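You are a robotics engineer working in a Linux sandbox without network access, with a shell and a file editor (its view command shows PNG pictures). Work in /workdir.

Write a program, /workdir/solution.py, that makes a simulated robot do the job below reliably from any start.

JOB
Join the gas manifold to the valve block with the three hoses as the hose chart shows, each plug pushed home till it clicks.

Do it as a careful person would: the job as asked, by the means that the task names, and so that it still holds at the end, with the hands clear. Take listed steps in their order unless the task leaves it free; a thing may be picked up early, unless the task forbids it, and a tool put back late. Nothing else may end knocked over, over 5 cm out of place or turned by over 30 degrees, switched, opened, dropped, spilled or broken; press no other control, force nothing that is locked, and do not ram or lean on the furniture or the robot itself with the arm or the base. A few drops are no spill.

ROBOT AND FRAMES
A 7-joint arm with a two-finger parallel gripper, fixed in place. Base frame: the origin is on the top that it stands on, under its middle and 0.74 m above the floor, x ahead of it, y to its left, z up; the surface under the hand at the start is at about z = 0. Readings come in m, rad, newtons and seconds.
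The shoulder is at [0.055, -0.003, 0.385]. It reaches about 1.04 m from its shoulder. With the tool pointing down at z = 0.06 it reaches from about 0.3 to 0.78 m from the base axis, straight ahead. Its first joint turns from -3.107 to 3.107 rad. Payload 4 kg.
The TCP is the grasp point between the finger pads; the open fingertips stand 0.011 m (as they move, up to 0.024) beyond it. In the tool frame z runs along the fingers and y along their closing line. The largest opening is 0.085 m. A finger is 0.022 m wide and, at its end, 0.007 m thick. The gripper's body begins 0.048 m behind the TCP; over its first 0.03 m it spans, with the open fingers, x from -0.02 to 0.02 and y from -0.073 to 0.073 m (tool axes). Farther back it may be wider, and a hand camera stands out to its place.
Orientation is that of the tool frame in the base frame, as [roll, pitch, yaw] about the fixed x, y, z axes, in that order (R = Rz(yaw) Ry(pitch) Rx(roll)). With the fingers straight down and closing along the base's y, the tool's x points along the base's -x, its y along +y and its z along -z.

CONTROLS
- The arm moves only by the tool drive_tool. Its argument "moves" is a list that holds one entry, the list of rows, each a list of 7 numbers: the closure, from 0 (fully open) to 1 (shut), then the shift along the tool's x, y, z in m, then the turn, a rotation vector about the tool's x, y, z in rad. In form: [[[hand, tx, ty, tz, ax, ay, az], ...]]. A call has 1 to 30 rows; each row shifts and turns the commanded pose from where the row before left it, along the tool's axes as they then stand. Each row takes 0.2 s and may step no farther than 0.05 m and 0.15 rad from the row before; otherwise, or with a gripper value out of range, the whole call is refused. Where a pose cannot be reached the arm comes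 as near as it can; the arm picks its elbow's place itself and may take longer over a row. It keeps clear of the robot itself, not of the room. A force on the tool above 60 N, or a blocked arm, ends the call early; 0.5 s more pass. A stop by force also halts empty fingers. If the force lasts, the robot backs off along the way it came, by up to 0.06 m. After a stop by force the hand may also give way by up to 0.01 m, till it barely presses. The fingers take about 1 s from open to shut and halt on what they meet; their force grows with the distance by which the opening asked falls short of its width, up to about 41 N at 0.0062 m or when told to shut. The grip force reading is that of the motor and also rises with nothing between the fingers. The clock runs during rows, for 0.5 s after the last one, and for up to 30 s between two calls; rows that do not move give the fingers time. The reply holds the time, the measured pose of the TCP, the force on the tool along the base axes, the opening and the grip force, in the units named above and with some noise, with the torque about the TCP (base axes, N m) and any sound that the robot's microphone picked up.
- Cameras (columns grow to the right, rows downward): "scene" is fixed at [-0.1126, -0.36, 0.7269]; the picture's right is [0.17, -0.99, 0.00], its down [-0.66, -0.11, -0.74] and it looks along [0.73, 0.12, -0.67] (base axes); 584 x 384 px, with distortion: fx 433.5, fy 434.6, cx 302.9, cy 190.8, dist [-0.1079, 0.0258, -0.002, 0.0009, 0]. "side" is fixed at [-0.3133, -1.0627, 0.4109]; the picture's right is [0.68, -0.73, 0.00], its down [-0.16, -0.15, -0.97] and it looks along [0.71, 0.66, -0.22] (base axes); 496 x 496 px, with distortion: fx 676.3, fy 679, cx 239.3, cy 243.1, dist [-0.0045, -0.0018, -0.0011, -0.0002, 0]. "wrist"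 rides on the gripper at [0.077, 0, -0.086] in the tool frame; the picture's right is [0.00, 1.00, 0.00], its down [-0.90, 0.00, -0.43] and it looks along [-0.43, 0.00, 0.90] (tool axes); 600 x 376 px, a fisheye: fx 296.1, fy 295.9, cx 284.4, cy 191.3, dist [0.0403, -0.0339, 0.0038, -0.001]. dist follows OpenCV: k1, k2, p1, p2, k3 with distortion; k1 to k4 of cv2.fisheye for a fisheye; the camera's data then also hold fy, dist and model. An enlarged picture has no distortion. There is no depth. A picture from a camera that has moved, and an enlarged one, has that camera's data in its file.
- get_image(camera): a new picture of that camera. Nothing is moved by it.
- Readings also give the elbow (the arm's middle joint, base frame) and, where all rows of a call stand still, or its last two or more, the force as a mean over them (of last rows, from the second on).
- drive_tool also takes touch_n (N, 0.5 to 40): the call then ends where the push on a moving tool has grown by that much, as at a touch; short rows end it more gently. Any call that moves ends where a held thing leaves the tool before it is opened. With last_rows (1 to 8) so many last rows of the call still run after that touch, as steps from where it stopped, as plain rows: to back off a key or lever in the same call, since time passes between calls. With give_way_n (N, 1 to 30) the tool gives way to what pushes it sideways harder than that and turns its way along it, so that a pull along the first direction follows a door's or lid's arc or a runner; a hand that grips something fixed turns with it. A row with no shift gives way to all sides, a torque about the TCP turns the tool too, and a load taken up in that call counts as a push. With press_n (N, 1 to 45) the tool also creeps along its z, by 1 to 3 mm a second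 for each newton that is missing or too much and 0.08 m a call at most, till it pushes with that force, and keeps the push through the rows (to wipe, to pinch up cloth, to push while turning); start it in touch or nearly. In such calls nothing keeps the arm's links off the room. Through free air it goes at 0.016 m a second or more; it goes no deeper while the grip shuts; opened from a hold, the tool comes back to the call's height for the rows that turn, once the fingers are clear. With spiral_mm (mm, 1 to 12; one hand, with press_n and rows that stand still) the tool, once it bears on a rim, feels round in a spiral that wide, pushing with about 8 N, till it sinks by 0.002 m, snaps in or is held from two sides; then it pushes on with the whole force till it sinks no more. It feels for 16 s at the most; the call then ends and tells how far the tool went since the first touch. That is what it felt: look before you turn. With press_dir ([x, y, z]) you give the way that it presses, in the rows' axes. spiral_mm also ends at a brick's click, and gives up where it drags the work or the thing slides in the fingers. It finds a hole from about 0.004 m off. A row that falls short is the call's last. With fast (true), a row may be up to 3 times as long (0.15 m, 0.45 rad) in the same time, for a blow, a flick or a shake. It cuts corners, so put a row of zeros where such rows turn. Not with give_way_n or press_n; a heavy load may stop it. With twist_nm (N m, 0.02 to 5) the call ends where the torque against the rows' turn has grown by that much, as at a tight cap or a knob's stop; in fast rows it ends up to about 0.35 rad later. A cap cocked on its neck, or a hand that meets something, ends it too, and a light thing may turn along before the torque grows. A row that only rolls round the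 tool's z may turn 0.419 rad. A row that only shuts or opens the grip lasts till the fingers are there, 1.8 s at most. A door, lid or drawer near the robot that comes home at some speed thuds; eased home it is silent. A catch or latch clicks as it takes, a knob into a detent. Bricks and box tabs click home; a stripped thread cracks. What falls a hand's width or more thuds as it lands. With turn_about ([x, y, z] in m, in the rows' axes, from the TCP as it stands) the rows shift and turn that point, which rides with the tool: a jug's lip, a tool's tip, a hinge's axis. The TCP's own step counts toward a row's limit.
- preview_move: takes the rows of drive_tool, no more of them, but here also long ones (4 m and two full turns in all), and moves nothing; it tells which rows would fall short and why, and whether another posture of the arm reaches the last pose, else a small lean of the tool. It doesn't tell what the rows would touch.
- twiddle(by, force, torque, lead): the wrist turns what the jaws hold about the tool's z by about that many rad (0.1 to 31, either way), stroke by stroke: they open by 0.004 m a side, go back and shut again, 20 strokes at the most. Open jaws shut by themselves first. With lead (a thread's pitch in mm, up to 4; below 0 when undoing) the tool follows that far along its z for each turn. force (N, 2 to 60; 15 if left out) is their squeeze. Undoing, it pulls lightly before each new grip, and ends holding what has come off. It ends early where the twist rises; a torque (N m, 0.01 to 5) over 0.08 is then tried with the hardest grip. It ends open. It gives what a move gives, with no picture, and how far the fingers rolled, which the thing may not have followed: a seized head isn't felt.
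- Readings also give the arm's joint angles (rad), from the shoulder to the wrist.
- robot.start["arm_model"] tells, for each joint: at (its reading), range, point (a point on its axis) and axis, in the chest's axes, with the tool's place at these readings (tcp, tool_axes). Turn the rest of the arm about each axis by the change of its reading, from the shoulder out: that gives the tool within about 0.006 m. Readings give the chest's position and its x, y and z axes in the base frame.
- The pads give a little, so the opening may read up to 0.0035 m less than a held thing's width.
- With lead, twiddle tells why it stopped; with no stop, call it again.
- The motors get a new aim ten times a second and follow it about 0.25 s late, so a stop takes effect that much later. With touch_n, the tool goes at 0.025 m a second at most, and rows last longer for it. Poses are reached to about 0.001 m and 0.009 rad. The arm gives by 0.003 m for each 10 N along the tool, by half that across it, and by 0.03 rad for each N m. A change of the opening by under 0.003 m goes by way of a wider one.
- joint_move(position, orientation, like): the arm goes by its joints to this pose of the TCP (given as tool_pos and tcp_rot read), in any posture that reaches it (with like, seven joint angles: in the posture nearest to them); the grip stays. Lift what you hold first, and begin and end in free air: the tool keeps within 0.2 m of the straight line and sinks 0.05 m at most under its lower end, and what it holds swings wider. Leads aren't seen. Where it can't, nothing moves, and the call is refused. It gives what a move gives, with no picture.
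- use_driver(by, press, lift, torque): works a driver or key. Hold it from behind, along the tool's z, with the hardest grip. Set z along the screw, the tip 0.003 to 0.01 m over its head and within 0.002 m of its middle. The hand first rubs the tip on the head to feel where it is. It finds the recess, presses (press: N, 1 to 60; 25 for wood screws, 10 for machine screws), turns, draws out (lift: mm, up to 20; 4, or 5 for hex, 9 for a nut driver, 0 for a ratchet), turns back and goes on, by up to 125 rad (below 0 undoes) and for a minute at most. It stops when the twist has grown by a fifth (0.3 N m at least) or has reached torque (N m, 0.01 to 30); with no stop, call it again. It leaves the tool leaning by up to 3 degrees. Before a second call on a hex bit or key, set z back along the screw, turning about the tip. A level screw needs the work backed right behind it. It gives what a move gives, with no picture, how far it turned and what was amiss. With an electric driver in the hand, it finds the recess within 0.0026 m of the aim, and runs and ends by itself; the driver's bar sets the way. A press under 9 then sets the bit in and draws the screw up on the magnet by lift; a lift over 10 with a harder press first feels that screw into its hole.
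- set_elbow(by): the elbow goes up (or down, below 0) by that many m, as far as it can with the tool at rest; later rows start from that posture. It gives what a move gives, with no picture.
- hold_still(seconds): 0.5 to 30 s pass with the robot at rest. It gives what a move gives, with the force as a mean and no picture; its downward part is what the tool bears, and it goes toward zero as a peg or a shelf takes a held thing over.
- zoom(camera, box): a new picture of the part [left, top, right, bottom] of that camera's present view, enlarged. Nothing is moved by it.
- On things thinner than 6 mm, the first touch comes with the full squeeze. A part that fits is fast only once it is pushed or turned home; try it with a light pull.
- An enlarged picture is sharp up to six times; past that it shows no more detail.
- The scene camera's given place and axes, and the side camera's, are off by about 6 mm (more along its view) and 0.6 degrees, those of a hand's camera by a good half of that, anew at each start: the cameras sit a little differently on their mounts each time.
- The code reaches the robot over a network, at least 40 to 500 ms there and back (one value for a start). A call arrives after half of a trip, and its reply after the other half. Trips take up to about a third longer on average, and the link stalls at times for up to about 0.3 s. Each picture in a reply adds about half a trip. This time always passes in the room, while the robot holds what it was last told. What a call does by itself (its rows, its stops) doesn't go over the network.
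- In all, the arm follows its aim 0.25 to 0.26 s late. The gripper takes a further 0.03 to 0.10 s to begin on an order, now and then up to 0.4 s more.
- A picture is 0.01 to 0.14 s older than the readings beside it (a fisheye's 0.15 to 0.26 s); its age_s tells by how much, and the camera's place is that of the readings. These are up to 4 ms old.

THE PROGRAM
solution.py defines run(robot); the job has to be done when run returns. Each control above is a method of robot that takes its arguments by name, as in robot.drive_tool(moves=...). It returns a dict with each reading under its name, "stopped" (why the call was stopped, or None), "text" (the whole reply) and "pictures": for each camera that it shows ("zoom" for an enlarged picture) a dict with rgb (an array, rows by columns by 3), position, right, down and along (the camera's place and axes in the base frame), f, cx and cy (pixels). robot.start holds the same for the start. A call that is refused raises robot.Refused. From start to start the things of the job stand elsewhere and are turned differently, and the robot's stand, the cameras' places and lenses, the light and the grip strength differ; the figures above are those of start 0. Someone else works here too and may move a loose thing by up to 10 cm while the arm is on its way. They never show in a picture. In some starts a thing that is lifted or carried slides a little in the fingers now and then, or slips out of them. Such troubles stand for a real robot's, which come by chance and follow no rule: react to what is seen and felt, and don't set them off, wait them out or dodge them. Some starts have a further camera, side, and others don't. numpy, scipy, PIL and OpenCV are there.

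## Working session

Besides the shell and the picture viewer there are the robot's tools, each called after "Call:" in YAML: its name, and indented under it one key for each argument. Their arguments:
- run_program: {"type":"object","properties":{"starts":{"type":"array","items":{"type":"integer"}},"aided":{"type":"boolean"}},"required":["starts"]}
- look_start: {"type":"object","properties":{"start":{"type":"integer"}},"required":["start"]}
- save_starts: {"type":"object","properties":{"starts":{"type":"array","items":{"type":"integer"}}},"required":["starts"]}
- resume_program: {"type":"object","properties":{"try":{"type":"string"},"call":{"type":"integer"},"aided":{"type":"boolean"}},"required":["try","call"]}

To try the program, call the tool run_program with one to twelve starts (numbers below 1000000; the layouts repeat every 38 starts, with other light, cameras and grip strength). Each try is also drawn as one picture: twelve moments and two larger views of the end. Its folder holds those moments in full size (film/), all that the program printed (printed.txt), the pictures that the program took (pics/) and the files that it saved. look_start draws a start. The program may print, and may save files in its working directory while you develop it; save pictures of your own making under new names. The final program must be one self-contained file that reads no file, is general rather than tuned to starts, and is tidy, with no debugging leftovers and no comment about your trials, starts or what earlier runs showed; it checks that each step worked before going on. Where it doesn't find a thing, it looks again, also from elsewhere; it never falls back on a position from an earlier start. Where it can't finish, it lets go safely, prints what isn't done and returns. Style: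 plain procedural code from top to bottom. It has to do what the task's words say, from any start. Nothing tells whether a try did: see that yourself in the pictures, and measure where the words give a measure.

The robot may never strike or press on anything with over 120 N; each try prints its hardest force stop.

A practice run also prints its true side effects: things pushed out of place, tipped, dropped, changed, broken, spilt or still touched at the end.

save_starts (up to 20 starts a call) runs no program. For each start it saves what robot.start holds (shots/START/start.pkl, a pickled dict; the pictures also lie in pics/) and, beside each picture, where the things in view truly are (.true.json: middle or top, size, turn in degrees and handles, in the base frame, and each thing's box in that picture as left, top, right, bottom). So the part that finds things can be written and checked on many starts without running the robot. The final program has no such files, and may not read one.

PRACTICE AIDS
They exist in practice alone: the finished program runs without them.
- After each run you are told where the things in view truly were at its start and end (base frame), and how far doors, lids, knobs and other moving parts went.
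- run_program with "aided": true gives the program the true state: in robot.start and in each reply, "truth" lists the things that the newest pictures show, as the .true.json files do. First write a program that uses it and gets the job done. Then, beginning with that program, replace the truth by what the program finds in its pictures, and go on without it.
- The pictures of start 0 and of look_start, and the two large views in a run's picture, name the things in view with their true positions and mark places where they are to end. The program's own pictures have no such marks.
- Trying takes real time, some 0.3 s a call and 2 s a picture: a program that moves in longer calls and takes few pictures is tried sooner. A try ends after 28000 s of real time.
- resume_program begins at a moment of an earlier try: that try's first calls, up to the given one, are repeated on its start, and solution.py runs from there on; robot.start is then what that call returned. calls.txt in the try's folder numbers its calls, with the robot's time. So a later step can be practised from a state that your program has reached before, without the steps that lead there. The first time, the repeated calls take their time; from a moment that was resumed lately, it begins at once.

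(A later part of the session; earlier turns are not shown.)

```bash
cd /workdir && cat src/e_act.py src/f_run.py
```

```text
# ---------------------------------------------------------------- taking, carrying and plugging in

def to_tool(arm, plug):
    return dict(plug, centre=(plug["centre"] - arm["place"]) @ arm["frame"], axes=arm["frame"].T @ plug["axes"])


def to_base(arm, hold):
    return dict(hold, centre=arm["place"] + arm["frame"] @ hold["centre"], axes=arm["frame"] @ hold["axes"])


def holds_plug(arm):
    return 0.016 < arm["now"]["finger_gap"] < 0.0222


def let_go(arm):
    """Open a little and go straight up. If a hose has caught on the fingers, sink toward its pull till it drops off."""
    work_fingers(arm, min(arm["now"]["finger_gap"] + 0.012, 0.04))
    low = max(arm["place"][2], 0.04)
    move(arm, (arm["place"] + 0.02 * UP, arm["frame"]))
    for _ in range(5):
        move(arm, raised(arm, arm["place"], arm["frame"], TRAVEL_HEIGHT + 0.03), touch_n=4)
        if not arm["now"]["stopped"]:
            break
        pull = np.array(arm["now"]["force"]) * [1, 1, 0]
        dbg("hooked %s" % arm["now"]["force"])  #DBG
        move(arm, (np.r_[arm["place"][:2], low] + 0.05 * pull / max(np.linalg.norm(pull), 2), arm["frame"]), touch_n=8)


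def hover(arm, grip):
    """Bring the open fingers over a grip; False if they don't get there."""
    set_opening(arm, grip["opening"])
    pose = raised(arm, grip["place"], grip["frame"], grip["place"][2] + 0.065)
    return travel(arm, *pose) and trim(arm, *pose, tolerance=0.0015) < 0.005


def come_down(arm, grip):
    """Lower the open fingers by feel; False if they meet something on the way."""
    above = grip["place"] + 0.022 * UP
    if move(arm, (above, grip["frame"]), touch_n=6):
        trim(arm, above, grip["frame"])
        if move(arm, (grip["place"], grip["frame"]), touch_n=6):
            trim(arm, grip["place"], grip["frame"])
    return arm["place"][2] - grip["place"][2] < 0.002


def shut_on(arm, plug):
    """Grip the plug's body; its pose in the tool's axes, or None if the fingers hold something else."""
    work_fingers(arm, 0)
    if not holds_plug(arm):
        return None
    hold = to_tool(arm, plug)
    nose = hold["axes"][:, 0] * [1, 0, 1] / np.hypot(*hold["axes"][::2, 0])
    return dict(hold, centre=hold["centre"] * [1, 0, 1], axes=np.column_stack([nose, [0, 1, 0], np.cross(nose, [0, 1, 0])]))


def pick_up(arm, plug, grip):
    """Take the plug, after a last look that it still lies there."""
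    if not hover(arm, grip):
        return None
    view = look(arm, plug["centre"], 0.1)
    seen = fitted(view, plug, (0.003, 0.002, 0.0015, 0.08, 0.05, 0.04))
    dbg("hover", view, seen)  #DBG
    if seen["fit"] < 0.4 or np.linalg.norm(seen["centre"] - plug["centre"]) > 0.006:
        return None
    grip = dict(grip, place=grip["place"] + (seen["centre"] - plug["centre"]) * [1, 1, 0])
    return shut_on(arm, seen) if come_down(arm, grip) else None


def is_open_way(arm, bench, poses):
    """Whether the hand and a plug in it keep clear of the blocks on the way through these poses."""
    here, axes = poses[0]
    for step in [step for pair in zip(poses, poses[1:]) for step in steps_between(arm, *pair, 0.01)]:
        here, axes = here + axes @ step[:3], axes @ turn(step[3:])
        nose = here + axes @ [-0.045, 0, 0.02]
        if min(hand_clearance(bench, here, axes, 0.02), clearance(bench["boxes"], nose[None])) < 0.002:
            return False
    return True


def carry(arm, bench, place, frame, pull, lowest=CARRY_HEIGHT):
    """Bring what is held to a pose, low but over the plugs that are home; such a pull or a loss ends it."""
    outward = -ahead(bench["heading"])
    for height, out in ((lowest, 0.0), (lowest, 0.06), (max(lowest, TRAVEL_HEIGHT + 0.02), 0.0)):
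        start, end = raised(arm, arm["place"], arm["frame"], height), raised(arm, place, frame, height)
        poses = [start] + [raised(arm, start[0] + out * outward, start[1], height)] * (out > 0) + [end]
        if is_open_way(arm, bench, poses):
            break
    return move(arm, *poses, (place, frame), touch_n=pull)


def lined_up(arm, hold, port, distance):
    """The tool's pose with the held plug on the port's axis and its centre this far out, rolled as reach demands."""
    lean = np.arctan2(hold["axes"][2, 0], -hold["axes"][0, 0])
    for roll in sorted(np.linspace(-0.45, 0.45, 31), key=abs):
        frame = tool_frame(port["heading"], lean, roll)
        home = port["place"] - frame @ hold["centre"]
        if all(REACH[0] + 0.02 < stretch(arm, home - out * ahead(port["heading"]), frame) < REACH[1] - 0.02 for out in (0.01, 0.06)):
            break
    return home - distance * ahead(port["heading"]), frame


def checked_hold(arm, hold):
    """How the plug sits in the fingers now; None if it isn't seen there."""
    expected = to_base(arm, hold)
    view = look(arm, expected["centre"], 0.075)
    seen = fitted_any_roll(view, to_base(arm, hold), (0.004, 0.0005, 0.004, 0.08, 0.15, 0.015))
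    dbg("hand", view, seen, expected)  #DBG
    if seen["fit"] < 0.45:
        return None
    # One picture tells the distance poorly, so a small change along the line of sight doesn't count.
    sight = (seen["centre"] - view["eye"]) / np.linalg.norm(seen["centre"] - view["eye"])
    doubt = np.clip((seen["centre"] - to_base(arm, hold)["centre"]) @ sight, -0.002, 0.002)
    return to_tool(arm, dict(seen, centre=seen["centre"] - doubt * sight))


def stands_out(plug, port):
    """How far a plug on the port's axis is from being home."""
    return (port["place"] - plug["centre"]) @ ahead(port["heading"]) - BODY_HALF


def push(arm, port, **feeling):
    """Push toward the port and ease off; True if the plug clicks."""
    arm["heard"] = ""
    way = arm["frame"].T @ ahead(port["heading"])
    drive(arm, [np.zeros(6)] * (5 if feeling else 12), press_n=25, press_dir=way.tolist(), **feeling)
    pressing = -np.dot(arm["now"]["force"], ahead(port["heading"]))
    if pressing > 12:
        drive(arm, [np.r_[-ARM_GIVE * pressing * way, 0, 0, 0]])
    return "snap" in arm["heard"] or "click" in arm["heard"]


def plug_at(arm, bench, port):
    """The plug that sticks in a port, as seen from in front; None if the port is empty."""
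    set_opening(arm, 0.06)
    body = port["place"] - 0.02 * ahead(port["heading"])
    view = look_from(arm, bench, body, port["heading"], 1.15, 0.21, -0.03, 0.1)
    plug = max((fitted_any_roll(view, seated(port, out), (0.003, 0.0008, 0.0004, 0.08, 0.03, 0.02)) for out in (0.0, 0.008)),
               key=lambda found: found["fit"])
    spots = plug["centre"] + grid((-0.008, -0.004, 0), (-0.004, 0, 0.004), (0.008,)) @ turn(port["heading"] * UP).T
    tint = sample(view["maps"][port["colour"]], project(view, spots)).mean()
    dbg("port tint %.2f out %.1f" % (tint, 1000 * stands_out(plug, port)), view, plug)  #DBG
    return plug if plug["fit"] > 0.4 and tint > 0.4 else None


def push_again(arm, plug, port):
    """Take a fresh grip on a plug that stands out of its port and push it on."""
    level = tool_frame(port["heading"], 0.3)
    hold = {"centre": level.T @ (0.011 * ahead(port["heading"]) - 0.012 * UP), "axes": level.T @ turn(port["heading"] * UP)}
    place, frame = lined_up(arm, hold, port, BODY_HALF + stands_out(plug, port))
    grip = {"place": place, "frame": frame, "opening": 0.034}
    if hover(arm, grip) and come_down(arm, grip) and shut_on(arm, plug):
        push(arm, port)
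    let_go(arm)


def plug_in(arm, bench, hold, port):
    """Carry the held plug to its port and push it home. True if it went in; if not, the hand may still hold it."""
    if not carry(arm, bench, *lined_up(arm, hold, port, 0.058), min(SNAG + 3 * port["snags"], 15)):
        port["snags"] += 1
        return False
    for spiral in (4, 6, 8):
        hold = checked_hold(arm, hold) if holds_plug(arm) else None
        if hold is None:
            return False
        ready = lined_up(arm, hold, port, NOSE_END + 0.004)
        if hand_clearance(bench, *lined_up(arm, hold, port, BODY_HALF + 0.006), 0.02) < 0:
            return False
        if move(arm, lined_up(arm, hold, port, 0.045), ready, touch_n=SNAG):
            trim(arm, *ready, tolerance=0.0006)
        if not holds_plug(arm):
            return False
        clicked = push(arm, port, spiral_mm=spiral)
        left_over = stands_out(to_base(arm, hold), port)
        dbg("push %s clicked %s left %.1f: %s" % (port["name"], clicked, 1000 * left_over, str(arm["now"]["stopped"])[:40]))  #DBG
        if clicked or (left_over < 0.009 and stands_out(to_base(arm, checked_hold(arm, hold) or hold), port) < 0.01):
            if not clicked:
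                push(arm, port)
            let_go(arm)
            return True
        move(arm, (arm["place"] - 0.028 * ahead(port["heading"]), arm["frame"]), touch_n=20)
    return False


def slide(arm, bench, place, frame):
    """Draw what is held along the bench toward a pose, first away from the blocks if they are near."""
    for out in (0.0, 0.03, 0.06):
        poses = [(arm["place"] - out * ahead(bench["heading"]), arm["frame"]), (place, frame)]
        if is_open_way(arm, bench, poses):
            dbg("slide %.2f" % out)  #DBG
            move(arm, *poses, touch_n=4)
            break


def set_down(arm, bench, plug):
    """Lay what is held in the open and let go. A plug that dangles from the fingers is carried higher and lands first;
    one that cannot be lifted from under other hoses is slid."""
    place, frame = clear_pose(arm, bench, plug)
    start, nose = arm["place"], frame @ arm["frame"].T @ ahead(pointing(plug))
    dangling = max(0, apart(plug["centre"], start) - 0.05)
    if carry(arm, bench, place + (0.015 + dangling) * nose + (0.02 + dangling) * UP, frame, SNAG, CARRY_HEIGHT + dangling):
        move(arm, (place, frame), touch_n=5)
    elif arm["now"]["finger_gap"] > 0.002:
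        low = np.r_[arm["place"][:2], place[2] + 0.002], arm["frame"]
        if apart(start, arm["place"]) < 0.015:
            move(arm, low, touch_n=5)
            slide(arm, bench, place, frame)
        elif hand_clearance(bench, *low, 0.036) > 0:
            move(arm, low, touch_n=5)
    let_go(arm)


def shift(arm, bench, plug):
    """Move a plug that has no grip fit for plugging into the open, by any part of it or by its hose. False if there is no way."""
    plug = dict(plug, view=look_down(arm, bench, plug, behind=0.08, size=0.32))
    grip = grip_for_shifting(arm, bench, plug)
    if grip is None:
        return False
    dbg("shift cost %.2f over %.3f" % (grip["cost"], grip["overhang"]), plug["view"], plug, grip=grip, course=hose_behind(plug, 0.25)); dbg("free %.3f" % grip["free"])  #DBG
    bench["failures"].append(grip["spot"])
    if hover(arm, grip) and come_down(arm, grip) and 0.003 < work_fingers(arm, 0.002) < grip["thickness"] + 0.003:
        forward = ahead(grip["heading"])
        hold = to_tool(arm, dict(plug, centre=grip["spot"] + grip["overhang"] * forward, axes=turn(grip["heading"] * UP),
                                 pinned=grip["free"] < 0.08))
        draw = min(grip["overhang"], grip["free"] - 0.03, 0.1)
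        drawn = within_reach(arm, arm["place"] + draw * (0.4 * UP - forward), arm["frame"])
        if draw > 0 and hand_clearance(bench, drawn, arm["frame"], grip["thickness"]) > 0.002:
            move(arm, (drawn, arm["frame"]), touch_n=3)
        set_down(arm, bench, to_base(arm, hold))
    else:
        dbg("hose not taken %s %s" % (arm["place"] - grip["place"], arm["now"]["finger_gap"]))  #DBG
        let_go(arm)
    return True


def examine(arm, bench, rough):
    """The plug as seen from near by and the grip to take it with; either may be None."""
    plug = look_closely(arm, bench, rough)
    if plug is None or plug["fit"] < 0.4 or failures_near(bench, plug["centre"], 0.012) > 1:
        return plug, None
    return plug, grip_for_plugging(arm, bench, plug)


def clear_away(arm, bench, rough):
    """Lay a plug where no other hose will come to lie. False if that could not be tried."""
    bench["cleared"].append(rough["colour"])
    plug, grip = examine(arm, bench, rough)
    if grip is None:
        return plug is not None and shift(arm, bench, plug)
    dbg("park cost %.2f" % grip["cost"], plug["view"], plug, grip=grip)  #DBG
    hold = pick_up(arm, plug, grip)
    if hold is None:
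        let_go(arm)
    else:
        set_down(arm, bench, to_base(arm, hold))
    return True


def connect(arm, bench, plug, grip):
    """Take a plug and push it into its port; if that fails, lay it down again."""
    port = plug["port"]
    dbg("take %s to %s cost %.2f open %.3f" % (plug["colour"], port["name"], grip["cost"], grip["opening"]), plug["view"], plug, grip=grip)  #DBG
    hold = pick_up(arm, plug, grip)
    port["filled"] = hold is not None and plug_in(arm, bench, hold, port)
    if port["filled"]:
        bench["laid"] = []
    else:
        dbg("failed: hold %s gap %s stopped %s" % (hold is not None, arm["now"]["finger_gap"], arm["now"]["stopped"]))  #DBG
        bench["failures"].append(plug["centre"])
        if hold is not None and holds_plug(arm):
            set_down(arm, bench, to_base(arm, hold))
        else:
            let_go(arm)


def next_step(arm, bench):
    """Plug in the handiest loose plug, first clearing away what its hose would cover; or else shift a plug
    that cannot be taken. False if nothing could be tried."""
    survey(arm, bench)
    dbg_survey(arm, bench, bench["plugs"])  #DBG
    awkward = []
    for rough in sorted(bench["plugs"], key=lambda plug: drawback(arm, bench, plug)):
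        plug, grip = examine(arm, bench, rough)
        if grip is None:
            awkward += [plug] if plug else []
            continue
        in_danger = [other for other in others_than(bench, plug) if threat(plug, other) > 0.5]
        if not any(clear_away(arm, bench, other) for other in in_danger if bench["cleared"].count(other["colour"]) < 2):
            connect(arm, bench, plug, grip)
        return True
    if any(shift(arm, bench, plug) for plug in sorted(awkward, key=lambda plug: failures_near(bench, plug["centre"], 0.1))):
        return True
    stand_ins = (hidden_end(arm, bench, colour) for colour in CHART if open_ports(bench, colour))
    return any(shift(arm, bench, stand_in) for stand_in in stand_ins if stand_in)


def check_ports(arm, bench):
    """See which ports are filled, and push on the plugs that stand out till all of them are flush."""
    for allowed in (0.001, 0.002, 0.002):
        for port in bench["ports"]:
            plug = plug_at(arm, bench, port)
            port["filled"] = plug is not None
            port["home"] = port["filled"] and stands_out(plug, port) < allowed
            if port["filled"] and not port["home"]:
                push_again(arm, plug, port)
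        if all(port["home"] == port["filled"] for port in bench["ports"]):
            break


# ---------------------------------------------------------------- the job

def wake(robot):
    """The arm's state, which every step reads and keeps up to date."""
    start = robot.start
    arm = {"robot": robot, "grip": 0.0, "heard": "", "mount": np.zeros(6),
           "shoulder": np.array(start["chest position"]) + np.array(start["arm_model"]["point"][1])}
    take(arm, start)
    lens = as_view(start["pictures"]["wrist"])
    arm["lens"] = dict(lens, axes=arm["frame"].T @ lens["axes"])
    return arm


def join_hoses(arm, bench):
    """Plug in one plug after another, look that all are home, and take the hand away."""
    idle = 0
    for _ in range(30):
        idle = 0 if next_step(arm, bench) else idle + 1
        if idle or all(port["filled"] for port in bench["ports"]):
            check_ports(arm, bench)
        if idle > 2 or all(port["filled"] for port in bench["ports"]):
            break
    else:
        check_ports(arm, bench)
    travel(arm, *raised(arm, bench["middle"] - 0.15 * ahead(bench["heading"]), tool_frame(bench["heading"]), 0.28))


def run(robot):
    arm = wake(robot)
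    DBG["arm"] = arm  #DBG
    for _ in range(3):
        blocks = search_for_blocks(arm, robot.start["pictures"])
        blocks = blocks and measure_blocks(arm, blocks)
        if blocks:
            break
    else:
        print("Not done: the ports of the manifold and the valve block were not found, so no hose is joined.")
        return

    bench = lay_out(blocks)
    DBG["bench"] = bench  #DBG
    try:
        join_hoses(arm, bench)
    except robot.Refused as refusal:
        print(f"The robot refused a call: {refusal}")
        let_go(arm)
    missing = [f"{port['colour']} hose to {port['name']}" for port in bench["ports"] if not port["home"]]
    print("Not done: " + ", ".join(missing) + "." if missing else "All six plugs are home.")
    dbg_end()  #DBG
```

```bash
cd /workdir && cat src/c_plugs.py && cat src/z_dbg.py
```

```text
# ---------------------------------------------------------------- finding the plugs

def likeness(view, colour, guesses):
    """How much the view looks like a level plug at each guess [x, y, heading], from 0 to 1."""
    x, y, cos, sin = guesses[:, :1], guesses[:, 1:2], np.cos(guesses[:, 2:]), np.sin(guesses[:, 2:])

    def seen(name, along_mm, across_mm):
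        along, across = grid(along_mm, across_mm).T / 1000
        points = np.broadcast_arrays(x + cos * along - sin * across, y + sin * along + cos * across, RESTING_HEIGHT)
        return sample(view["maps"][name], project(view, np.stack(points, axis=-1))).mean(axis=1)

    body = seen(colour, (-10, -5, 0, 5, 10), (-7.5, 0, 7.5))
    beside = (seen(colour, (-9, 0, 9), (-15, 15)) + seen(colour, (-23, 23), (-10, 10))) / 2
    nose = np.minimum(1, 2 * seen("brass", (19, 22, 25), (-1.5, 1.5)))
    ferrule = np.minimum(1, 1.5 * seen("brass", (-16, -20), (-3, 0, 3)))
    hose = seen(colour, (-28, -33, -38), (0,))
    beyond = seen(colour, (33, 38), (-2, 2))
    return body ** 2 * (1 - beside) * (0.2 + 0.4 * nose + 0.4 * ferrule) * (0.6 + 0.4 * hose) * (1 - 0.4 * beyond)


def plugs_in(view, colour, around, radius):
    """The plugs of a colour that lie within a radius of a place, the clearest first."""
    steps = np.arange(-radius, radius, 0.003)
    cells = np.c_[around[:2] + grid(steps, steps), np.full(len(steps) ** 2, RESTING_HEIGHT)]
    tinted, brass = (sample(view["maps"][name], project(view, cells)).reshape(len(steps), -1) for name in (colour, "brass"))
    hopeful = (cv2.blur(tinted, (5, 5)) > 0.6) & (cv2.dilate(brass, np.ones((15, 15))) > 0.4)
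    guesses = np.array([[x, y, heading] for x, y, _ in cells[hopeful.ravel()] for heading in np.arange(0, 6.28, 0.175)])
    plugs = []
    scores = likeness(view, colour, guesses) if len(guesses) else np.zeros(1)
    while scores.max() > 0.12:
        near = guesses[scores.argmax()] + grid(*[np.linspace(-0.003, 0.003, 7)] * 2, np.linspace(-0.2, 0.2, 11))
        fine = likeness(view, colour, near)
        x, y, heading = np.average(near, axis=0, weights=(fine / fine.max()) ** 40)
        plugs.append({"colour": colour, "centre": np.array([x, y, RESTING_HEIGHT]), "axes": turn(heading * UP),
                      "likeness": fine.max()})
        scores[np.linalg.norm(guesses[:, :2] - [x, y], axis=1) < 0.02] = 0
    return [plug for plug in plugs if plug["likeness"] > 0.2]


def inside_plug(points):
    """Whether points, in the plug's own axes, are within it or its hose."""
    along, across, up = np.moveaxis(points, -1, 0)
    corner = np.maximum(abs(up) / 0.866, abs(across) + abs(up) * 0.577)
    radius = np.interp(along, [FERRULE_END - 1e-4, FERRULE_END, -BODY_HALF, BODY_HALF, NOSE_END, NOSE_END + 1e-4],
                       [HOSE_RADIUS, *FERRULE_RADII[::-1], NOSE_RADIUS, NOSE_RADIUS, 0])
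    return ((abs(along) < BODY_HALF) & (corner < BODY_RADIUS - 0.0002)) | (np.hypot(across, up) < radius - 0.0003)


def visible_edges(eye):
    """Short pieces of the plug's edges and outline that show from the eye, all in the plug's axes."""
    def circle(along, radius, count):
        angles = np.linspace(0, 2 * np.pi, count + 1)
        return np.c_[np.full(count + 1, along), radius * np.cos(angles), radius * np.sin(angles)]

    back, front = circle(-BODY_HALF, BODY_RADIUS, 6), circle(BODY_HALF, BODY_RADIUS, 6)
    side = np.array([0, -eye[2], eye[1]]) / np.hypot(eye[1], eye[2])
    lines = list(zip(back[1:], front[1:]))
    for rim in (back, front, circle(-BODY_HALF, FERRULE_RADII[0], 18), circle(FERRULE_END, FERRULE_RADII[1], 12)):
        lines += zip(rim, rim[1:])
    tip = circle(NOSE_END - 0.0006, NOSE_RADIUS - 0.0003, 18)
    lines += [(first, second) for first, second in zip(tip, tip[1:]) if (first + second)[1:] @ eye[1:] > 0] * 2
    for way in (side, -side):
        lines += [([-BODY_HALF, 0, 0] + FERRULE_RADII[0] * way, [FERRULE_END, 0, 0] + FERRULE_RADII[1] * way),
                  ([BODY_HALF, 0, 0] + NOSE_RADIUS * way, [NOSE_END - 0.001, 0, 0] + NOSE_RADIUS * way)]
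    pieces = []
    for first, second in lines:
        marks = np.linspace(first, second, 2 + int(np.linalg.norm(second - first) / 0.0016))
        pieces += zip(marks, marks[1:])
    pieces = np.array(pieces)
    middles = pieces.mean(axis=1, keepdims=True)
    hidden = inside_plug(middles + np.linspace(0.001, 0.04, 60)[:, None] * eye / np.linalg.norm(eye)).any(axis=1)
    return pieces[~hidden]


def edge_maps(view, pixel_size):
    """The edges of a picture by direction, faint ones counting nearly as much as strong ones."""
    shades = cv2.GaussianBlur(np.log(view["rgb"] + 20), (0, 0), max(0.8, 0.00025 / pixel_size))
    down, right = np.gradient(shades, pixel_size, axis=(0, 1))
    tensor = np.stack([np.sum(first * second, axis=2) for first, second in ((right, right), (right, down), (down, down))], -1)
    strength = np.sqrt(tensor[..., :1] + tensor[..., 2:]) + 1e-6
    return np.float32(tensor / (strength * (strength + 150)))


def fitted(view, plug, spread):
    """The plug moved till its edges lie on the picture's; spread is its likely shift and turn in its own axes."""
    pixel_size = ((plug["centre"] - view["eye"]) @ view["axes"][:, 2]) / view["focal"][0]
    edges, chance = edge_maps(view, pixel_size), np.random.default_rng(0)
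    change, scatter = np.zeros(6), np.diag(np.square(spread))
    for blur in (0.0012, 0.0009, 0.0006, 0.0004, 0.0003, 0.0002, 0.0001, 0.0001):
        centre, axes = plug["centre"] + plug["axes"] @ change[:3], plug["axes"] @ turn(change[3:])
        pieces = visible_edges((view["eye"] - centre) @ axes)
        run_x, run_y = np.diff(project(view, centre + pieces @ axes.T), axis=1)[:, 0].T
        across = np.c_[run_y ** 2 - run_x ** 2, -4 * run_x * run_y, run_x ** 2 - run_y ** 2] / np.hypot(run_x, run_y)[:, None]
        tries = chance.multivariate_normal(change, scatter, 1200)
        points = tries[:, None, :3] + pieces.mean(axis=1) @ turn(tries[:, 3:]).transpose(0, 2, 1)
        found = sample(cv2.GaussianBlur(edges, (0, 0), blur / pixel_size), project(view, plug["centre"] + points @ plug["axes"].T))
        scores = np.maximum(0, np.sum(found * across, axis=2)).sum(axis=1) / np.hypot(run_x, run_y).sum()
        best = tries[np.argsort(0.004 * np.sum((tries / spread) ** 2, axis=1) - scores / scores.max())[:60]]
        change, scatter = best.mean(axis=0), 1.5 * np.cov(best.T)
    return dict(plug, centre=plug["centre"] + plug["axes"] @ change[:3], axes=plug["axes"] @ turn(change[3:]), fit=scores.max())


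def fitted_any_roll(view, plug, spread):
    rolled = [dict(plug, axes=plug["axes"] @ turn([roll, 0, 0])) for roll in np.radians([0, 15, 30, -15])]
    return max((fitted(view, guess, spread) for guess in rolled), key=lambda found: found["fit"])


def open_ports(bench, colour):
    return [port for port in bench["ports"] if port["colour"] == colour and not port["filled"]]


def seated(port, out=0.0):
    """The plug that belongs in a port, as it is when it stands this far out of it."""
    return {"colour": port["colour"], "centre": port["place"] - (BODY_HALF + out) * ahead(port["heading"]),
            "axes": turn(port["heading"] * UP)}


def pair_up(bench, plugs):
    """Give each plug its port, and its partner at the hose's other end. Of two, the left one goes to the manifold."""
    for plug in plugs:
        partners = [other for other in plugs if other["colour"] == plug["colour"] and other is not plug]
        divide = partners[0]["centre"] if partners else bench["middle"]
        plug["port"] = open_ports(bench, plug["colour"])[0 if (plug["centre"] - divide) @ left_of(bench["heading"]) > 0 else -1]
        partners += [seated(port) for port in bench["ports"] if port["colour"] == plug["colour"] and port is not plug["port"]]
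        plug["partner"] = partners[0]


def is_loose(plug):
    return "port" in plug


def on_bench(view, place):
    """Whether wood shows round a place."""
    return sample(view["maps"]["wood"], project(view, place + 0.03 * ahead(np.linspace(0, 2 * np.pi, 24)))).mean() > 0.2


def loose_plugs_in(bench, view, colour, around, radius):
    """The plugs in a view, without what is only a block or a plug that is already home."""
    at_home = [at_height(view, project(view, seated(port)["centre"]), RESTING_HEIGHT)
               for port in bench["ports"] if port["filled"] and port["colour"] == colour]
    return [plug for plug in plugs_in(view, colour, around, radius)
            if on_bench(view, plug["centre"]) and clearance(bench["boxes"][:4], np.linspace(plug["centre"], view["eye"], 60)) > 0
            and all(np.linalg.norm(plug["centre"] - place) > 0.02 for place in at_home)]


def survey(arm, bench):
    """Look over the bench, from further places while some are missing, for the plugs that are still loose."""
    heading, seen = bench["heading"], []
    bench["views"] = []
    set_opening(arm, OPENING)
    nearer = 1 if (arm["place"] - bench["middle"]) @ left_of(heading) > 0 else -1
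    for aside, out in ((0.13 * nearer, 0.14), (-0.13 * nearer, 0.14), (0, 0.06), (0.3, 0.02), (0, 0.3), (-0.3, 0.05)):
        target = bench["middle"] + aside * left_of(heading) - out * ahead(heading)
        view = look_from(arm, bench, target, heading, 1.52, 0.38, -0.3, 0.47)
        bench["views"].append(view)
        plugs = []
        for colour in CHART:
            for plug in loose_plugs_in(bench, view, colour, target, 0.33):
                seen.append(dict(plug, view=view, merit=plug["likeness"] - np.linalg.norm((plug["centre"] - view["eye"])[:2])))
            distinct = []
            for plug in sorted(seen, key=lambda plug: -plug["merit"]):
                if plug["colour"] == colour and all(apart(plug["centre"], other["centre"]) > 0.024 for other in distinct):
                    distinct.append(plug)
            plugs += distinct[:len(open_ports(bench, colour))]
        if len(bench["views"]) > 1 and sum(plug["likeness"] > 0.5 for plug in plugs) == sum(not port["filled"] for port in bench["ports"]):
            break
    pair_up(bench, plugs)
    bench["plugs"] = plugs


def look_down(arm, bench, plug, behind=0.02, size=0.22):
    set_opening(arm, OPENING)
    target = plug["centre"] - behind * ahead(pointing(plug))
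    return look_from(arm, bench, target, pointing(plug), np.pi / 2 + 0.08, 0.14 + size / 2, -0.3, size)


def look_closely(arm, bench, plug):
    """The plug as seen from straight above, with that view; None if it isn't there."""
    view = look_down(arm, bench, plug)
    for guess in loose_plugs_in(bench, view, plug["colour"], plug["centre"], 0.025)[:1]:
        found, flipped = (fitted_any_roll(view, dict(guess, axes=guess["axes"] @ turn(end * UP)), (0.002, 0.0015, 0.0005, 0.08, 0.04, 0.06))
                          for end in (0, np.pi))
        dbg("close l%.2f %.2f/%.2f" % (guess["likeness"], found["fit"], flipped["fit"]), view, found)  #DBG
        if flipped["fit"] > found["fit"] + 0.15 * guess["likeness"]:
            found = flipped
        if found["fit"] > 0.4:
            return {**plug, **found, "view": view}
        if guess["likeness"] > 0.4:
            return {**plug, **guess, "view": view, "fit": found["fit"]}
    return None


def hose_behind(plug, length):
    """Places along the hose from the plug on, also where it runs under others, each with the heading toward the plug."""
    view = plug["view"]
    scale = view["focal"][0] / view["eye"][2]
    slender = cv2.morphologyEx(view["maps"][plug["colour"]], cv2.MORPH_TOPHAT, np.ones((int(0.013 * scale),) * 2))
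    hoses = np.max([view["maps"][colour] for colour in CHART], axis=0)
    doubt = ramp(cv2.GaussianBlur(np.maximum(slender, 0.4 * hoses), (0, 0), 0.0015 * scale), 0.85, 0)
    start = plug["centre"] + FERRULE_END * ahead(pointing(plug))
    courses, scores = np.array([[[start[0], start[1], RESTING_HEIGHT - HOSE_RADIUS, pointing(plug)]]]), np.zeros(1)
    best, best_score, bends = courses[0], 0.0, np.linspace(-0.3, 0.3, 13)
    while 0.006 * courses.shape[1] < length and scores[0] > best_score - 2:
        headings = courses[:, -1, 3:] + bends
        places = courses[:, -1:, :3] - 0.006 * ahead(headings)
        totals = (scores[:, None] + 0.5 - sample(doubt, project(view, places)) - 5 * bends ** 2).ravel()
        ends, order = np.dstack([places, headings]).reshape(-1, 4), np.argsort(-totals)
        distinct = np.unique(np.round(ends[order] / [0.001, 0.001, 1, 0.05]), axis=0, return_index=True)[1]
        kept = order[np.sort(distinct)[:300]]
        courses, scores = np.concatenate([courses[kept // len(bends)], ends[kept, None]], axis=1), totals[kept]
        if sample(np.ones_like(doubt), project(view, courses[0, -1:, :3])) < 1:
            break
        if scores[0] > best_score:
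            best, best_score = courses[0], scores[0]
    return [(entry[:3], entry[3]) for entry in best[1:]]


def hidden_end(arm, bench, colour):
    """Follow a hose from a known end to where it goes out of sight; a stand-in for the plug that must be there."""
    loose = [plug for plug in bench["plugs"] if plug["colour"] == colour]
    known = [seated(port) for port in bench["ports"] if port["colour"] == colour and port["filled"]] + loose
    if not known:
        return None
    set_opening(arm, OPENING)
    target = (bench["middle"] + known[0]["centre"] * [1, 1, 0]) / 2 - 0.13 * ahead(bench["heading"])
    view = look_from(arm, bench, target, bench["heading"], np.pi / 2, 0.46, -0.4, 0.7)
    ferrule = at_height(view, project(view, known[0]["centre"] + FERRULE_END * known[0]["axes"][:, 0]), RESTING_HEIGHT)
    course = hose_behind(dict(known[0], centre=ferrule - FERRULE_END * known[0]["axes"][:, 0], view=view), 0.45)
    course = list(itertools.takewhile(lambda entry: on_bench(view, entry[0]) and clearance(bench["boxes"], entry[0][None]) > 0.01,
                                      course[10:]))
    dbg("course %d" % len(course), view, course=course)  #DBG
    if len(course) < 12:
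        return None
    place, heading = course[-3]
    stand_in = {"colour": colour, "centre": place + FERRULE_END * ahead(heading), "axes": turn((heading + np.pi) * UP), "fit": 0}
    pair_up(bench, [stand_in] + [plug for plug in loose if plug is known[0]])
    return stand_in




import pickle, time
DBG={"n":0,"log":[],"ims":[]}
def _uv(p):
    b=DBG["bench"]; d=p-b["middle"]; return -d@left_of(b["heading"]), -d@ahead(b["heading"])
def dbg(tag,view=None,plug=None,expected=None,grip=None,course=None):
    arm=DBG["arm"]; line="%.0f %s"%(arm["now"]["time_s"],tag)
    if plug is not None:
        line+=" %s uv(%.3f %.3f) h%.0f fit %.2f"%(plug["colour"],*_uv(plug["centre"]),np.degrees(wrap(pointing(plug)-DBG["bench"]["heading"])),plug.get("fit",0))
    if expected is not None:
        e=(plug["centre"]-expected["centre"])@expected["axes"]*1000
        r=np.degrees(Rotation.from_matrix(expected["axes"].T@plug["axes"]).as_rotvec())
        line+=" d(%.1f %.1f %.1f) r(%.0f %.0f %.0f) gap %.4f"%(*e,*r,arm["now"]["finger_gap"])
    if view is not None:
        DBG["n"]+=1; line+=" #%d"%DBG["n"]
        im=np.ascontiguousarray(np.uint8(view["rgb"])[:,:,::-1])
        if plug is not None:
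            pieces=visible_edges((view["eye"]-plug["centre"])@plug["axes"])
            cv2.polylines(im,list(np.int32(project(view,plug["centre"]+pieces@plug["axes"].T)*16)),False,(0,0,255),1,cv2.LINE_AA,4)
        for p,_ in course or []: cv2.circle(im,tuple(np.int32(project(view,p)).tolist()),2,(0,255,0),-1)
        if grip is not None:
            for s in (1,-1):
                q=np.array([[x,s*y,FINGERTIP] for x,y in ((-.011,grip["opening"]/2),(.011,grip["opening"]/2),(.011,grip["opening"]/2+.008),(-.011,grip["opening"]/2+.008))])
                cv2.polylines(im,[np.int32(project(view,grip["place"]+q@grip["frame"].T))],True,(0,255,0),1)
        cv2.putText(im,"%d %s"%(DBG["n"],tag[:28]),(5,24),0,0.8,(0,0,255),2)
        cv2.imwrite("d%03d.jpg"%DBG["n"],im)
        slim=lambda d: None if d is None else {k:v for k,v in d.items() if k not in("view","maps","rgb","partner")}
        DBG["log"].append((DBG["n"],tag,slim(view),slim(plug),slim(expected),slim(grip),arm["now"]["time_s"]))
    DBG.setdefault("lines",[]).append(line)
    open("log.txt","a").write(line+"\n")
def dbg_survey(arm,bench,plugs):
    us,vs=np.meshgrid(np.arange(-0.4,0.4,0.001),np.arange(-0.1,0.4,0.001))
    cells=bench["middle"]-us[...,None]*left_of(bench["heading"])-vs[...,None]*ahead(bench["heading"])+0.009*UP
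    im=np.zeros(us.shape+(3,),np.uint8); best=np.full(us.shape,9.0)
    for v in bench["views"]:
        px=project(v,cells); d=np.linalg.norm((cells-v["eye"])[...,:2],axis=-1)
        ok=(px>0).all(-1)&(px<599).all(-1)&(d<best); im[ok]=sample(v["rgb"],px)[ok][:,::-1]; best[ok]=d[ok]
    words=[]
    for p in plugs:
        u,v=_uv(p["centre"]); t=_uv(p["centre"]+0.035*p["axes"][:,0]); P=lambda u,v:(int((u+.4)*1000),int((v+.1)*1000))
        cv2.arrowedLine(im,P(u,v),P(*t),(0,0,255),1); c=drawback(arm,bench,p)
        cv2.putText(im,"%.1f"%c,P(u+.012,v),0,0.5,(0,0,255),1)
        words.append("%s(%.2f %.2f) l%.2f c%.1f"%(p["colour"][:3],u,v,p["likeness"],c))
    DBG["ims"].append(im); cv2.imwrite("s%02d.jpg"%len(DBG["ims"]),im)
    DBG["log"].append((0,"survey",[{k:x for k,x in v.items() if k not in("maps","rgb")} for v in bench["views"]],[p["filled"] for p in bench["ports"]],arm["now"]["time_s"]))
    pickle.dump((DBG["log"],{k:v for k,v in bench.items() if k not in("views","plugs")},dict({k:v for k,v in arm.items() if k in("mount","shoulder")},lens=dict(arm["lens"],rgb=np.zeros(arm["lens"]["rgb"].shape,np.uint8)))),open("data.pkl","wb"))
    dbg("survey %d (%d views) "%(len(DBG["ims"]),len(bench["views"]))+" ".join(words))
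def dbg_end():
    L=DBG["lines"]; c=lambda w:sum(w in l for l in L)
    print("takes",c(" take "),"failed",c("failed"),"parks",c(" park "),"shifts",c(" shift "),"pushes",c(" push "),"surveys",c(" survey "),"contorted",c("contorted"),"port looks",c(" port "))

def dbg_reply(r):
    t=r.get("text","")
    open("replies.txt","a").write("%.1f p%s f%s g%.4f j%s | %s | %s\n"%(r["time_s"],np.round(r["tool_pos"],3).tolist(),np.round(r["force"],0).tolist(),r["finger_gap"],np.round(r["joint angles"],2).tolist(),r.get("heard",""),r.get("stopped")))
    if r.get("heard") or "short" in t or (r.get("stopped") and "sank" not in r["stopped"]):
        open("log.txt","a").write("   %.0f * %s | %s | f%.0f %s\n"%(r["time_s"],r.get("heard",""),str(r.get("stopped"))[:70],np.linalg.norm(r["force"]),t[t.find("short")-40:t.find("short")+100].replace("\n"," ") if "short" in t else ""))
```

```bash
cd /workdir && cat src/b_blocks.py && cat t16.py summ.py sv.py mk.py
```

```text
# ---------------------------------------------------------------- finding the ports

def green_places(arm, pictures):
    """Where the pictures show something green of the valve block's size, the likeliest first."""
    found = []
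    for picture in pictures.values():
        view = as_view(picture)
        mask = cv2.morphologyEx(np.uint8(colour_maps(view["rgb"])["green"] > 0.5), cv2.MORPH_OPEN, np.ones((3, 3)))
        mask = cv2.morphologyEx(mask, cv2.MORPH_CLOSE, np.ones((7, 7)))
        _, _, stats, middles = cv2.connectedComponentsWithStats(mask)
        for pixels, middle in zip(stats[1:, cv2.CC_STAT_AREA], middles[1:]):
            place = at_height(view, middle, 0.7 * BLOCK_HEIGHT)
            area = pixels * np.sum((place - view["eye"]) ** 2) / view["focal"].prod()
            if 0.002 < area < 0.05 and 0.3 < np.linalg.norm(place[:2]) < 0.95:
                found.append((area, place))
    return [place for _, place in sorted(found, key=lambda entry: -entry[0])]


def rings_in(view):
    """The brass rings with a dark hole: (place at the ports' height, whether on the dark green block)."""
    rings, colours = [], cv2.GaussianBlur(view["rgb"], (0, 0), 0.7)
    span = int(4 * RING_RADIUS * view["focal"][0] / (view["eye"][2] - PORT_HEIGHT))
    warmth = cv2.morphologyEx(np.log((colours[..., 0] + 8) / (colours[..., 2] + 8)), cv2.MORPH_TOPHAT, np.ones((span, span)))
    for level in (0.3, 0.5, 0.7):
        for outline in cv2.findContours(np.uint8(warmth > level), cv2.RETR_LIST, cv2.CHAIN_APPROX_NONE)[0]:
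            if len(outline) < 16:
                continue
            middle, (short, long), _ = cv2.fitEllipse(outline)
            place = at_height(view, middle, PORT_HEIGHT)
            width = long * np.linalg.norm(place - view["eye"]) / view["focal"][0]
            oval = cv2.contourArea(outline) > 0.9 * np.pi / 4 * short * long
            if oval and 1.6 < width / RING_RADIUS < 3.4:
                hole, ring, around = (np.median(sample(colours, middle + scale * (outline[:, 0] - middle))[:, 0])
                                      for scale in (0.1, 0.7, 1.4))
                if hole < 0.8 * ring and all(np.linalg.norm(place - other) > RING_RADIUS for other, _ in rings):
                    rings.append((place, around < 0.7 * ring))
    return rings


def blocks_in(view):
    """Each block with three rings in a row in this view, as [x, y, z of its middle port, heading into it]."""
    blocks, rings = {}, rings_in(view)
    for name in PORTS:
        places = [place for place, on_green in rings if on_green == (name == "valve block")]
        for left, middle, right in itertools.permutations(places, 3):
            heading = np.arctan2(right[0] - left[0], left[1] - right[1])
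            if (abs(np.linalg.norm(right - left) - 2 * PORT_PITCH) < 0.012
                    and np.linalg.norm((left + right) / 2 - middle) < 0.005
                    and (middle - view["eye"]) @ ahead(heading) > 0):
                blocks[name] = np.r_[middle, heading]
    return blocks


def search_for_blocks(arm, pictures):
    """Look at whatever is green from several sides; if that shows no ports, look all over the bench."""
    blocks = {}
    for side in (None, 0.0, 0.8, -0.8):
        if side is not None:
            place = arm["shoulder"] * [1, 1, 0] + 0.5 * ahead(side) + HIGH * UP
            go_upright(arm, place, tool_frame(side + np.pi / 2))
            pictures = {camera: arm["robot"].get_image(camera=camera)["pictures"][camera] for camera in pictures}
        for place in green_places(arm, pictures)[:2]:
            outward = bearing(arm, place)
            for swing, back in ((0.0, 0.13), (0.45, 0.2), (-0.45, 0.06)):
                target = place - back * ahead(outward)
                go_upright(arm, *viewpoint(arm, target, outward + np.pi / 2 + swing, 0.9, 0.5, lean=0.1))
                blocks.update(blocks_in(look(arm, target, 0.56)))
                if len(blocks) == len(PORTS):
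                    return blocks
    return None


def ports_of(block):
    return block[:3] + np.outer([1, 0, -1], PORT_PITCH * left_of(block[3]))


def ring_pixel(view, place, heading):
    """The pixel of a ring's middle, from its outer edge as seen square on; None unless it is whole."""
    angles, radii = np.linspace(0, 2 * np.pi, 48, endpoint=False), np.linspace(0.0085, 0.0165, 41)
    spokes = np.outer(np.cos(angles), left_of(heading)) + np.outer(np.sin(angles), UP)
    colours = cv2.GaussianBlur(view["rgb"], (0, 0), 1.0)
    for _ in range(3):
        profiles = sample(colours, project(view, place + spokes[:, None] * radii[:, None]))
        inside, outside = np.median(profiles[:, :5], axis=1), np.median(profiles[:, -5:], axis=1)
        contrast = (inside - outside)[:, None]
        share = np.sum((profiles - outside[:, None]) * contrast, axis=2) / (np.sum(contrast ** 2, axis=2) + 1e-6)
        edge = radii[0] + np.trapezoid(np.clip(share, 0, 1), radii, axis=1)
        terms = np.c_[np.cos(angles), np.sin(angles), np.ones(len(angles))]
        circle = np.linalg.lstsq(terms, edge, rcond=None)[0]
        place = place + circle[0] * left_of(heading) + circle[1] * UP
    whole = np.std(edge - terms @ circle) < 0.0004 and abs(circle[2] - RING_RADIUS) < 0.002
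    return project(view, place) if whole else None


def measure_blocks(arm, blocks):
    """Measure both blocks from near by, and with them how the hand camera sits on its mount."""
    sightings = []
    for name, angles in (("valve block", ((0.2, 0.95), (-0.6, 0.6), (-0.2, 0.8), (0.0, 0.6))),
                         ("manifold", ((-0.5, 0.95), (0.6, 0.6), (0.2, 0.8), (0.0, 0.6)))):
        good_views = 0
        for swing, dip in angles:
            block = blocks[name]
            travel(arm, *viewpoint(arm, block[:3], block[3] + swing, dip, 0.17 + 0.055 / np.sin(dip) ** 2))
            view = look(arm, block[:3], 0.17)
            seen = blocks_in(view).get(name)
            pixels = [] if seen is None else [ring_pixel(view, port, seen[3]) for port in ports_of(seen)]
            if pixels and all(pixel is not None for pixel in pixels):
                sightings.append((name, view, np.array(pixels)))
                good_views += 1
            if good_views == 2:
                break
        else:
            return None

    def misses(guess):
        placed = dict(zip(PORTS, guess[6:].reshape(2, 4)))
        pixels = [project(remounted(view, guess[:6]), ports_of(placed[name])) - seen for name, view, seen in sightings]
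        heights = guess[[8, 12]] - PORT_HEIGHT
        return np.r_[np.ravel(pixels) / 0.4, guess[:3] / [0.004, 0.004, 0.008], guess[3:6] / 0.006, heights / 0.0003]

    fit = least_squares(misses, np.r_[np.zeros(6), blocks["manifold"], blocks["valve block"]], x_scale=0.001)
    open("log.txt","a").write("cal %s %s %s\n" % ((fit.x[:3] * 1000).round(1), np.degrees(fit.x[3:6]).round(2), np.sqrt(np.mean(fit.fun ** 2)).round(2)))  #DBG
    if np.sqrt(np.mean(fit.fun ** 2)) > 5:
        return None
    arm["mount"] = fit.x[:6]
    return dict(zip(PORTS, fit.x[6:].reshape(2, 4)))


def lay_out(blocks):
    """The ports with the colour that the chart gives each, and boxes (place, heading, low, high) round what stands there."""
    colours = {name: colour for colour, names in CHART.items() for name in names}
    ports = [{"name": name, "colour": colours[name], "place": place, "heading": block[3], "filled": False, "home": False,
              "snags": 0}
             for label, block in blocks.items() for name, place in zip(PORTS[label], ports_of(block))]
    (left, left_heading), (right, heading) = [(block[:3] * [1, 1, 0], block[3]) for block in blocks.values()]
    middle = (left + right) / 2
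    boxes = [(left, left_heading, (0, -0.09, -1), (0.08, 0.09, BLOCK_HEIGHT)),
             (left, left_heading, (0.025, -0.08, -1), (0.08, 0.08, KNOB_HEIGHT)),
             (right, heading, (0, -0.145, -1), (0.08, 0.09, BLOCK_HEIGHT)),
             (right, heading, (0.03, -0.13, -1), (0.08, 0.075, KNOB_HEIGHT)),
             (right, heading, (-0.022, -0.117, -1), (0, -0.103, 0.052)),  # the vent
             (middle, heading, (0.11, -0.3, -1), (0.4, 0.3, 0.2)),  # the chart, which leans back
             (middle, heading, (0.16, -0.3, -1), (0.4, 0.3, 0.34)),
             (np.zeros(3), 0.0, (-0.13, -0.22, -1), (0.13, 0.22, 0.12))]  # the robot's stand
    return {"ports": ports, "boxes": boxes, "middle": middle, "heading": heading, "views": [], "plugs": [],
            "failures": [], "cleared": [], "laid": []}


def clearance(boxes, points):
    """How far the nearest of the points is from the boxes; below zero inside one."""
    gaps = []
    for place, heading, low, high in boxes:
        local = (points - place) @ turn(heading * UP)
        gaps.append(np.maximum(low - local, local - high).max(axis=-1).min())
    return min(gaps)


def hand_clearance(bench, place, frame, opening):
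    plugs = [(port["place"], port["heading"], (-0.048, -BODY_RADIUS, -1), (0, BODY_RADIUS, BODY_RADIUS))
             for port in bench["ports"] if port["filled"]]
    return clearance(bench["boxes"] + plugs, place + hand_points(opening) @ frame.T)


def look_from(arm, bench, target, heading, dip, distance, lean, size):
    """Go to a viewpoint, or as near to it as the blocks and the chart allow, and look."""
    place, frame = viewpoint(arm, target, heading, dip, distance, lean)
    for _ in range(20):
        if hand_clearance(bench, place, frame, OPENING) > 0.008:
            break
        place = within_reach(arm, place + 0.005 * UP - 0.01 * ahead(bench["heading"]), frame)
    travel(arm, place, frame)
    return look(arm, target, size)


from dev import *
def dbg(*a,**k): pass
def surveys(d):
    log,bench,a=pickle.load(open(d+'/data.pkl','rb'))
    fs=sorted(glob.glob(d+'/pics/*zoom.png')); eyes={f:json.load(open(f[:-4]+'.json')) for f in fs}
    k=0; start=0
    for e in log:
        if e[1]=='survey':
            views=[]
            for v in e[2]:
                for i in range(start,len(fs)):
                    f=fs[i]
                    if np.linalg.norm(np.array(eyes[f]['position'])+v['axes']@a['mount'][:3]-v['eye'])<0.0004 and abs(eyes[f]['f']-v['focal'][0])<1: start=i+1; views.append(vw(f,a['mount'])); break
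            b=dict(bench,ports=[dict(p,filled=h) for p,h in zip(bench['ports'],e[3])],views=views,failures=[],cleared=[])
            seen=[];plugs=[]
            for view in views:
                for colour in CHART:
                    for plug in loose_plugs_in(b,view,colour,at_height(view,[300,300],0),0.33):
                        seen.append(dict(plug, view=view, merit=plug["likeness"] - np.linalg.norm((plug["centre"] - view["eye"])[:2])))
            for colour in CHART:
                dd=[]
                for plug in sorted(seen,key=lambda p:-p['merit']):
                    if plug['colour']==colour and all(apart(plug['centre'],o['centre'])>0.024 for o in dd): dd.append(plug)
                plugs+=dd[:len(open_ports(b,colour))]
            pair_up(b,plugs); b['plugs']=plugs; k+=1
            yield k,b,a
def uv(b,p):
    d=p-b["middle"]; return np.stack([-d@left_of(b["heading"]), -d@ahead(b["heading"])],-1)
def px(b,p): return np.int32((uv(b,p)+[.4,.1])*1000)
def draw(im,b,course,col): cv2.polylines(im,[px(b,course)],False,col,1,cv2.LINE_AA)
if __name__=='__main__':
    ims=[]
    for d in sys.argv[1:]:
        d='runs/'+d; prev=None
        for k,b,a in surveys(d):
            im=cv2.imread(d+'/s%02d.jpg'%k)
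            if prev is not None:
                for p in prev['plugs']:
                    now=[q for q in b['ports'] if q['name']==p['port']['name']][0]
                    if now['filled']: draw(im,b,hose_after(p),(0,255,0)); ims.append(cv2.resize(im[60:420,100:700],None,fx=.65,fy=.65))
            prev=b
    mont(ims,5,'v/m.png')
import sys,glob,re,os
for d in sorted(glob.glob(f'runs/{sys.argv[1]}_start*'),key=lambda d:int(d.split('start')[1])):
    if len(sys.argv)>2 and d.split('start')[1] not in sys.argv[2:]: continue
    if not os.path.exists(d+'/log.txt'): print(d,'no log'); continue
    out=[]
    for l in open(d+'/log.txt'):
        w=l.split(); uv=re.search(r'uv\((\S+) (\S+)\) h(\S+)',l); uv='(%.2f,%.2f,%s)'%(float(uv[1]),float(uv[2]),uv[3]) if uv else ''
        if w[0]=='cal': continue
        if w[1]=='take': out.append(f'{w[2][:3]}>{w[4][:3]}{uv}')
        elif w[1]=='park': out.append(f'PARK@{w[0]}:{w[4][:3]}{uv}')
        elif w[1]=='clear': out.append(f'to{uv}c{w[3]}')
        elif w[1]=='shift': out.append(f'SHIFT@{w[0]}:{w[6][:3]}{uv}o{w[5]}')
        elif w[1]=='failed:': out.append(f'FAILED@{w[0]}[{w[3]} {w[5]}]')
        elif w[1]=='slide': out.append('SLIDE')
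        elif w[1]=='free': out.append('f'+w[2])
        elif w[1]=='hooked': out.append('HOOKED@'+w[0])
        elif w[1]=='hose': out.append('NOHOSE')
        elif w[1]=='contorted': out.append(f'cont@{w[0]}')
        elif w[1]=='course': out.append('COURSE'+w[2])
        elif w[1]=='push' and w[4]=='False': out.append(f'NOCLICK{w[6]}')
        elif w[1]=='port' and (float(w[5])>=1 or float(w[11])<0.4): out.append(f'out{w[5]}/{w[11]}')
        elif w[1]=='*':
            if 'pop' in l: out.append('POP@'+w[0])
            if 'thud' in l: out.append('THUD@'+w[0])
            if 'short' in l: out.append('short@'+w[0])
            if '60' in l.split('|')[1] or 'block' in l: out.append('HARD@'+w[0])
            elif 'changed by' in l: out.append('touch@'+w[0])
    print(d[5:],' '.join(out))
import sys,glob,cv2
from mont import mont
ims=[];labs=[]
for a in sys.argv[2:]:
    d,*ks=a.split(':')
    fs=sorted(glob.glob(f'runs/{d}/s??.jpg'))
    if ks: fs=[f'runs/{d}/s%02d.jpg'%int(k) for k in ks[0].split(',')]
    for f in fs: ims.append(cv2.resize(cv2.imread(f)[60:440,100:700],None,fx=.65,fy=.65,interpolation=cv2.INTER_AREA)); labs.append(d.split('start')[1]+' '+f[-7:-4])
mont(ims,int(sys.argv[1]),'v/m.png',labs)
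"""python3 mk.py runs/NNN_startS body.py : a practice solution that goes on from a resumed moment with that try's bench."""
import sys,pickle,base64,glob,subprocess
from dev import *
d,body=sys.argv[1:3]
log,bench,a=pickle.load(open(d+'/data.pkl','rb'))
s=int(d.split('start')[1])
lens=a.pop('lens',None)
if lens is None:
    st=pickle.load(open(f'shots/{s}/start.pkl','rb'))
    lens=as_view(st['pictures']['wrist']); fr=Rotation.from_euler('xyz',st['tcp_rot']).as_matrix()
    lens=dict(lens,axes=fr.T@lens['axes'],rgb=np.zeros(lens['rgb'].shape,np.uint8))
import zlib
blob=base64.b64encode(zlib.compress(pickle.dumps((bench,a,lens,[(e[4],e[3]) for e in log if e[1]=='survey'])))).decode()
src=build()+open('src/z_dbg.py').read()+f'''
def resumed(robot,grip=0.0,home=None):
    import base64,zlib
    bench,a,lens,sv=pickle.loads(zlib.decompress(base64.b64decode("{blob}")))
    arm=dict(a,robot=robot,grip=grip,heard="",lens=lens); DBG["arm"]=arm; DBG["bench"]=bench; take(arm,robot.start)
    bench["views"]=[]; bench["failures"]=[]; bench["plugs"]=[]; bench["cleared"]=[]; bench["laid"]=[]
    home=home or [f for t,f in sv if t>robot.start["time_s"]][0]
    for p,h in zip(bench["ports"],home): p["filled"]=bool(h); p["snags"]=0
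    return arm,bench
'''+open(body).read()
open('solution.py','w').write(src); compile(src,'s','exec')
```

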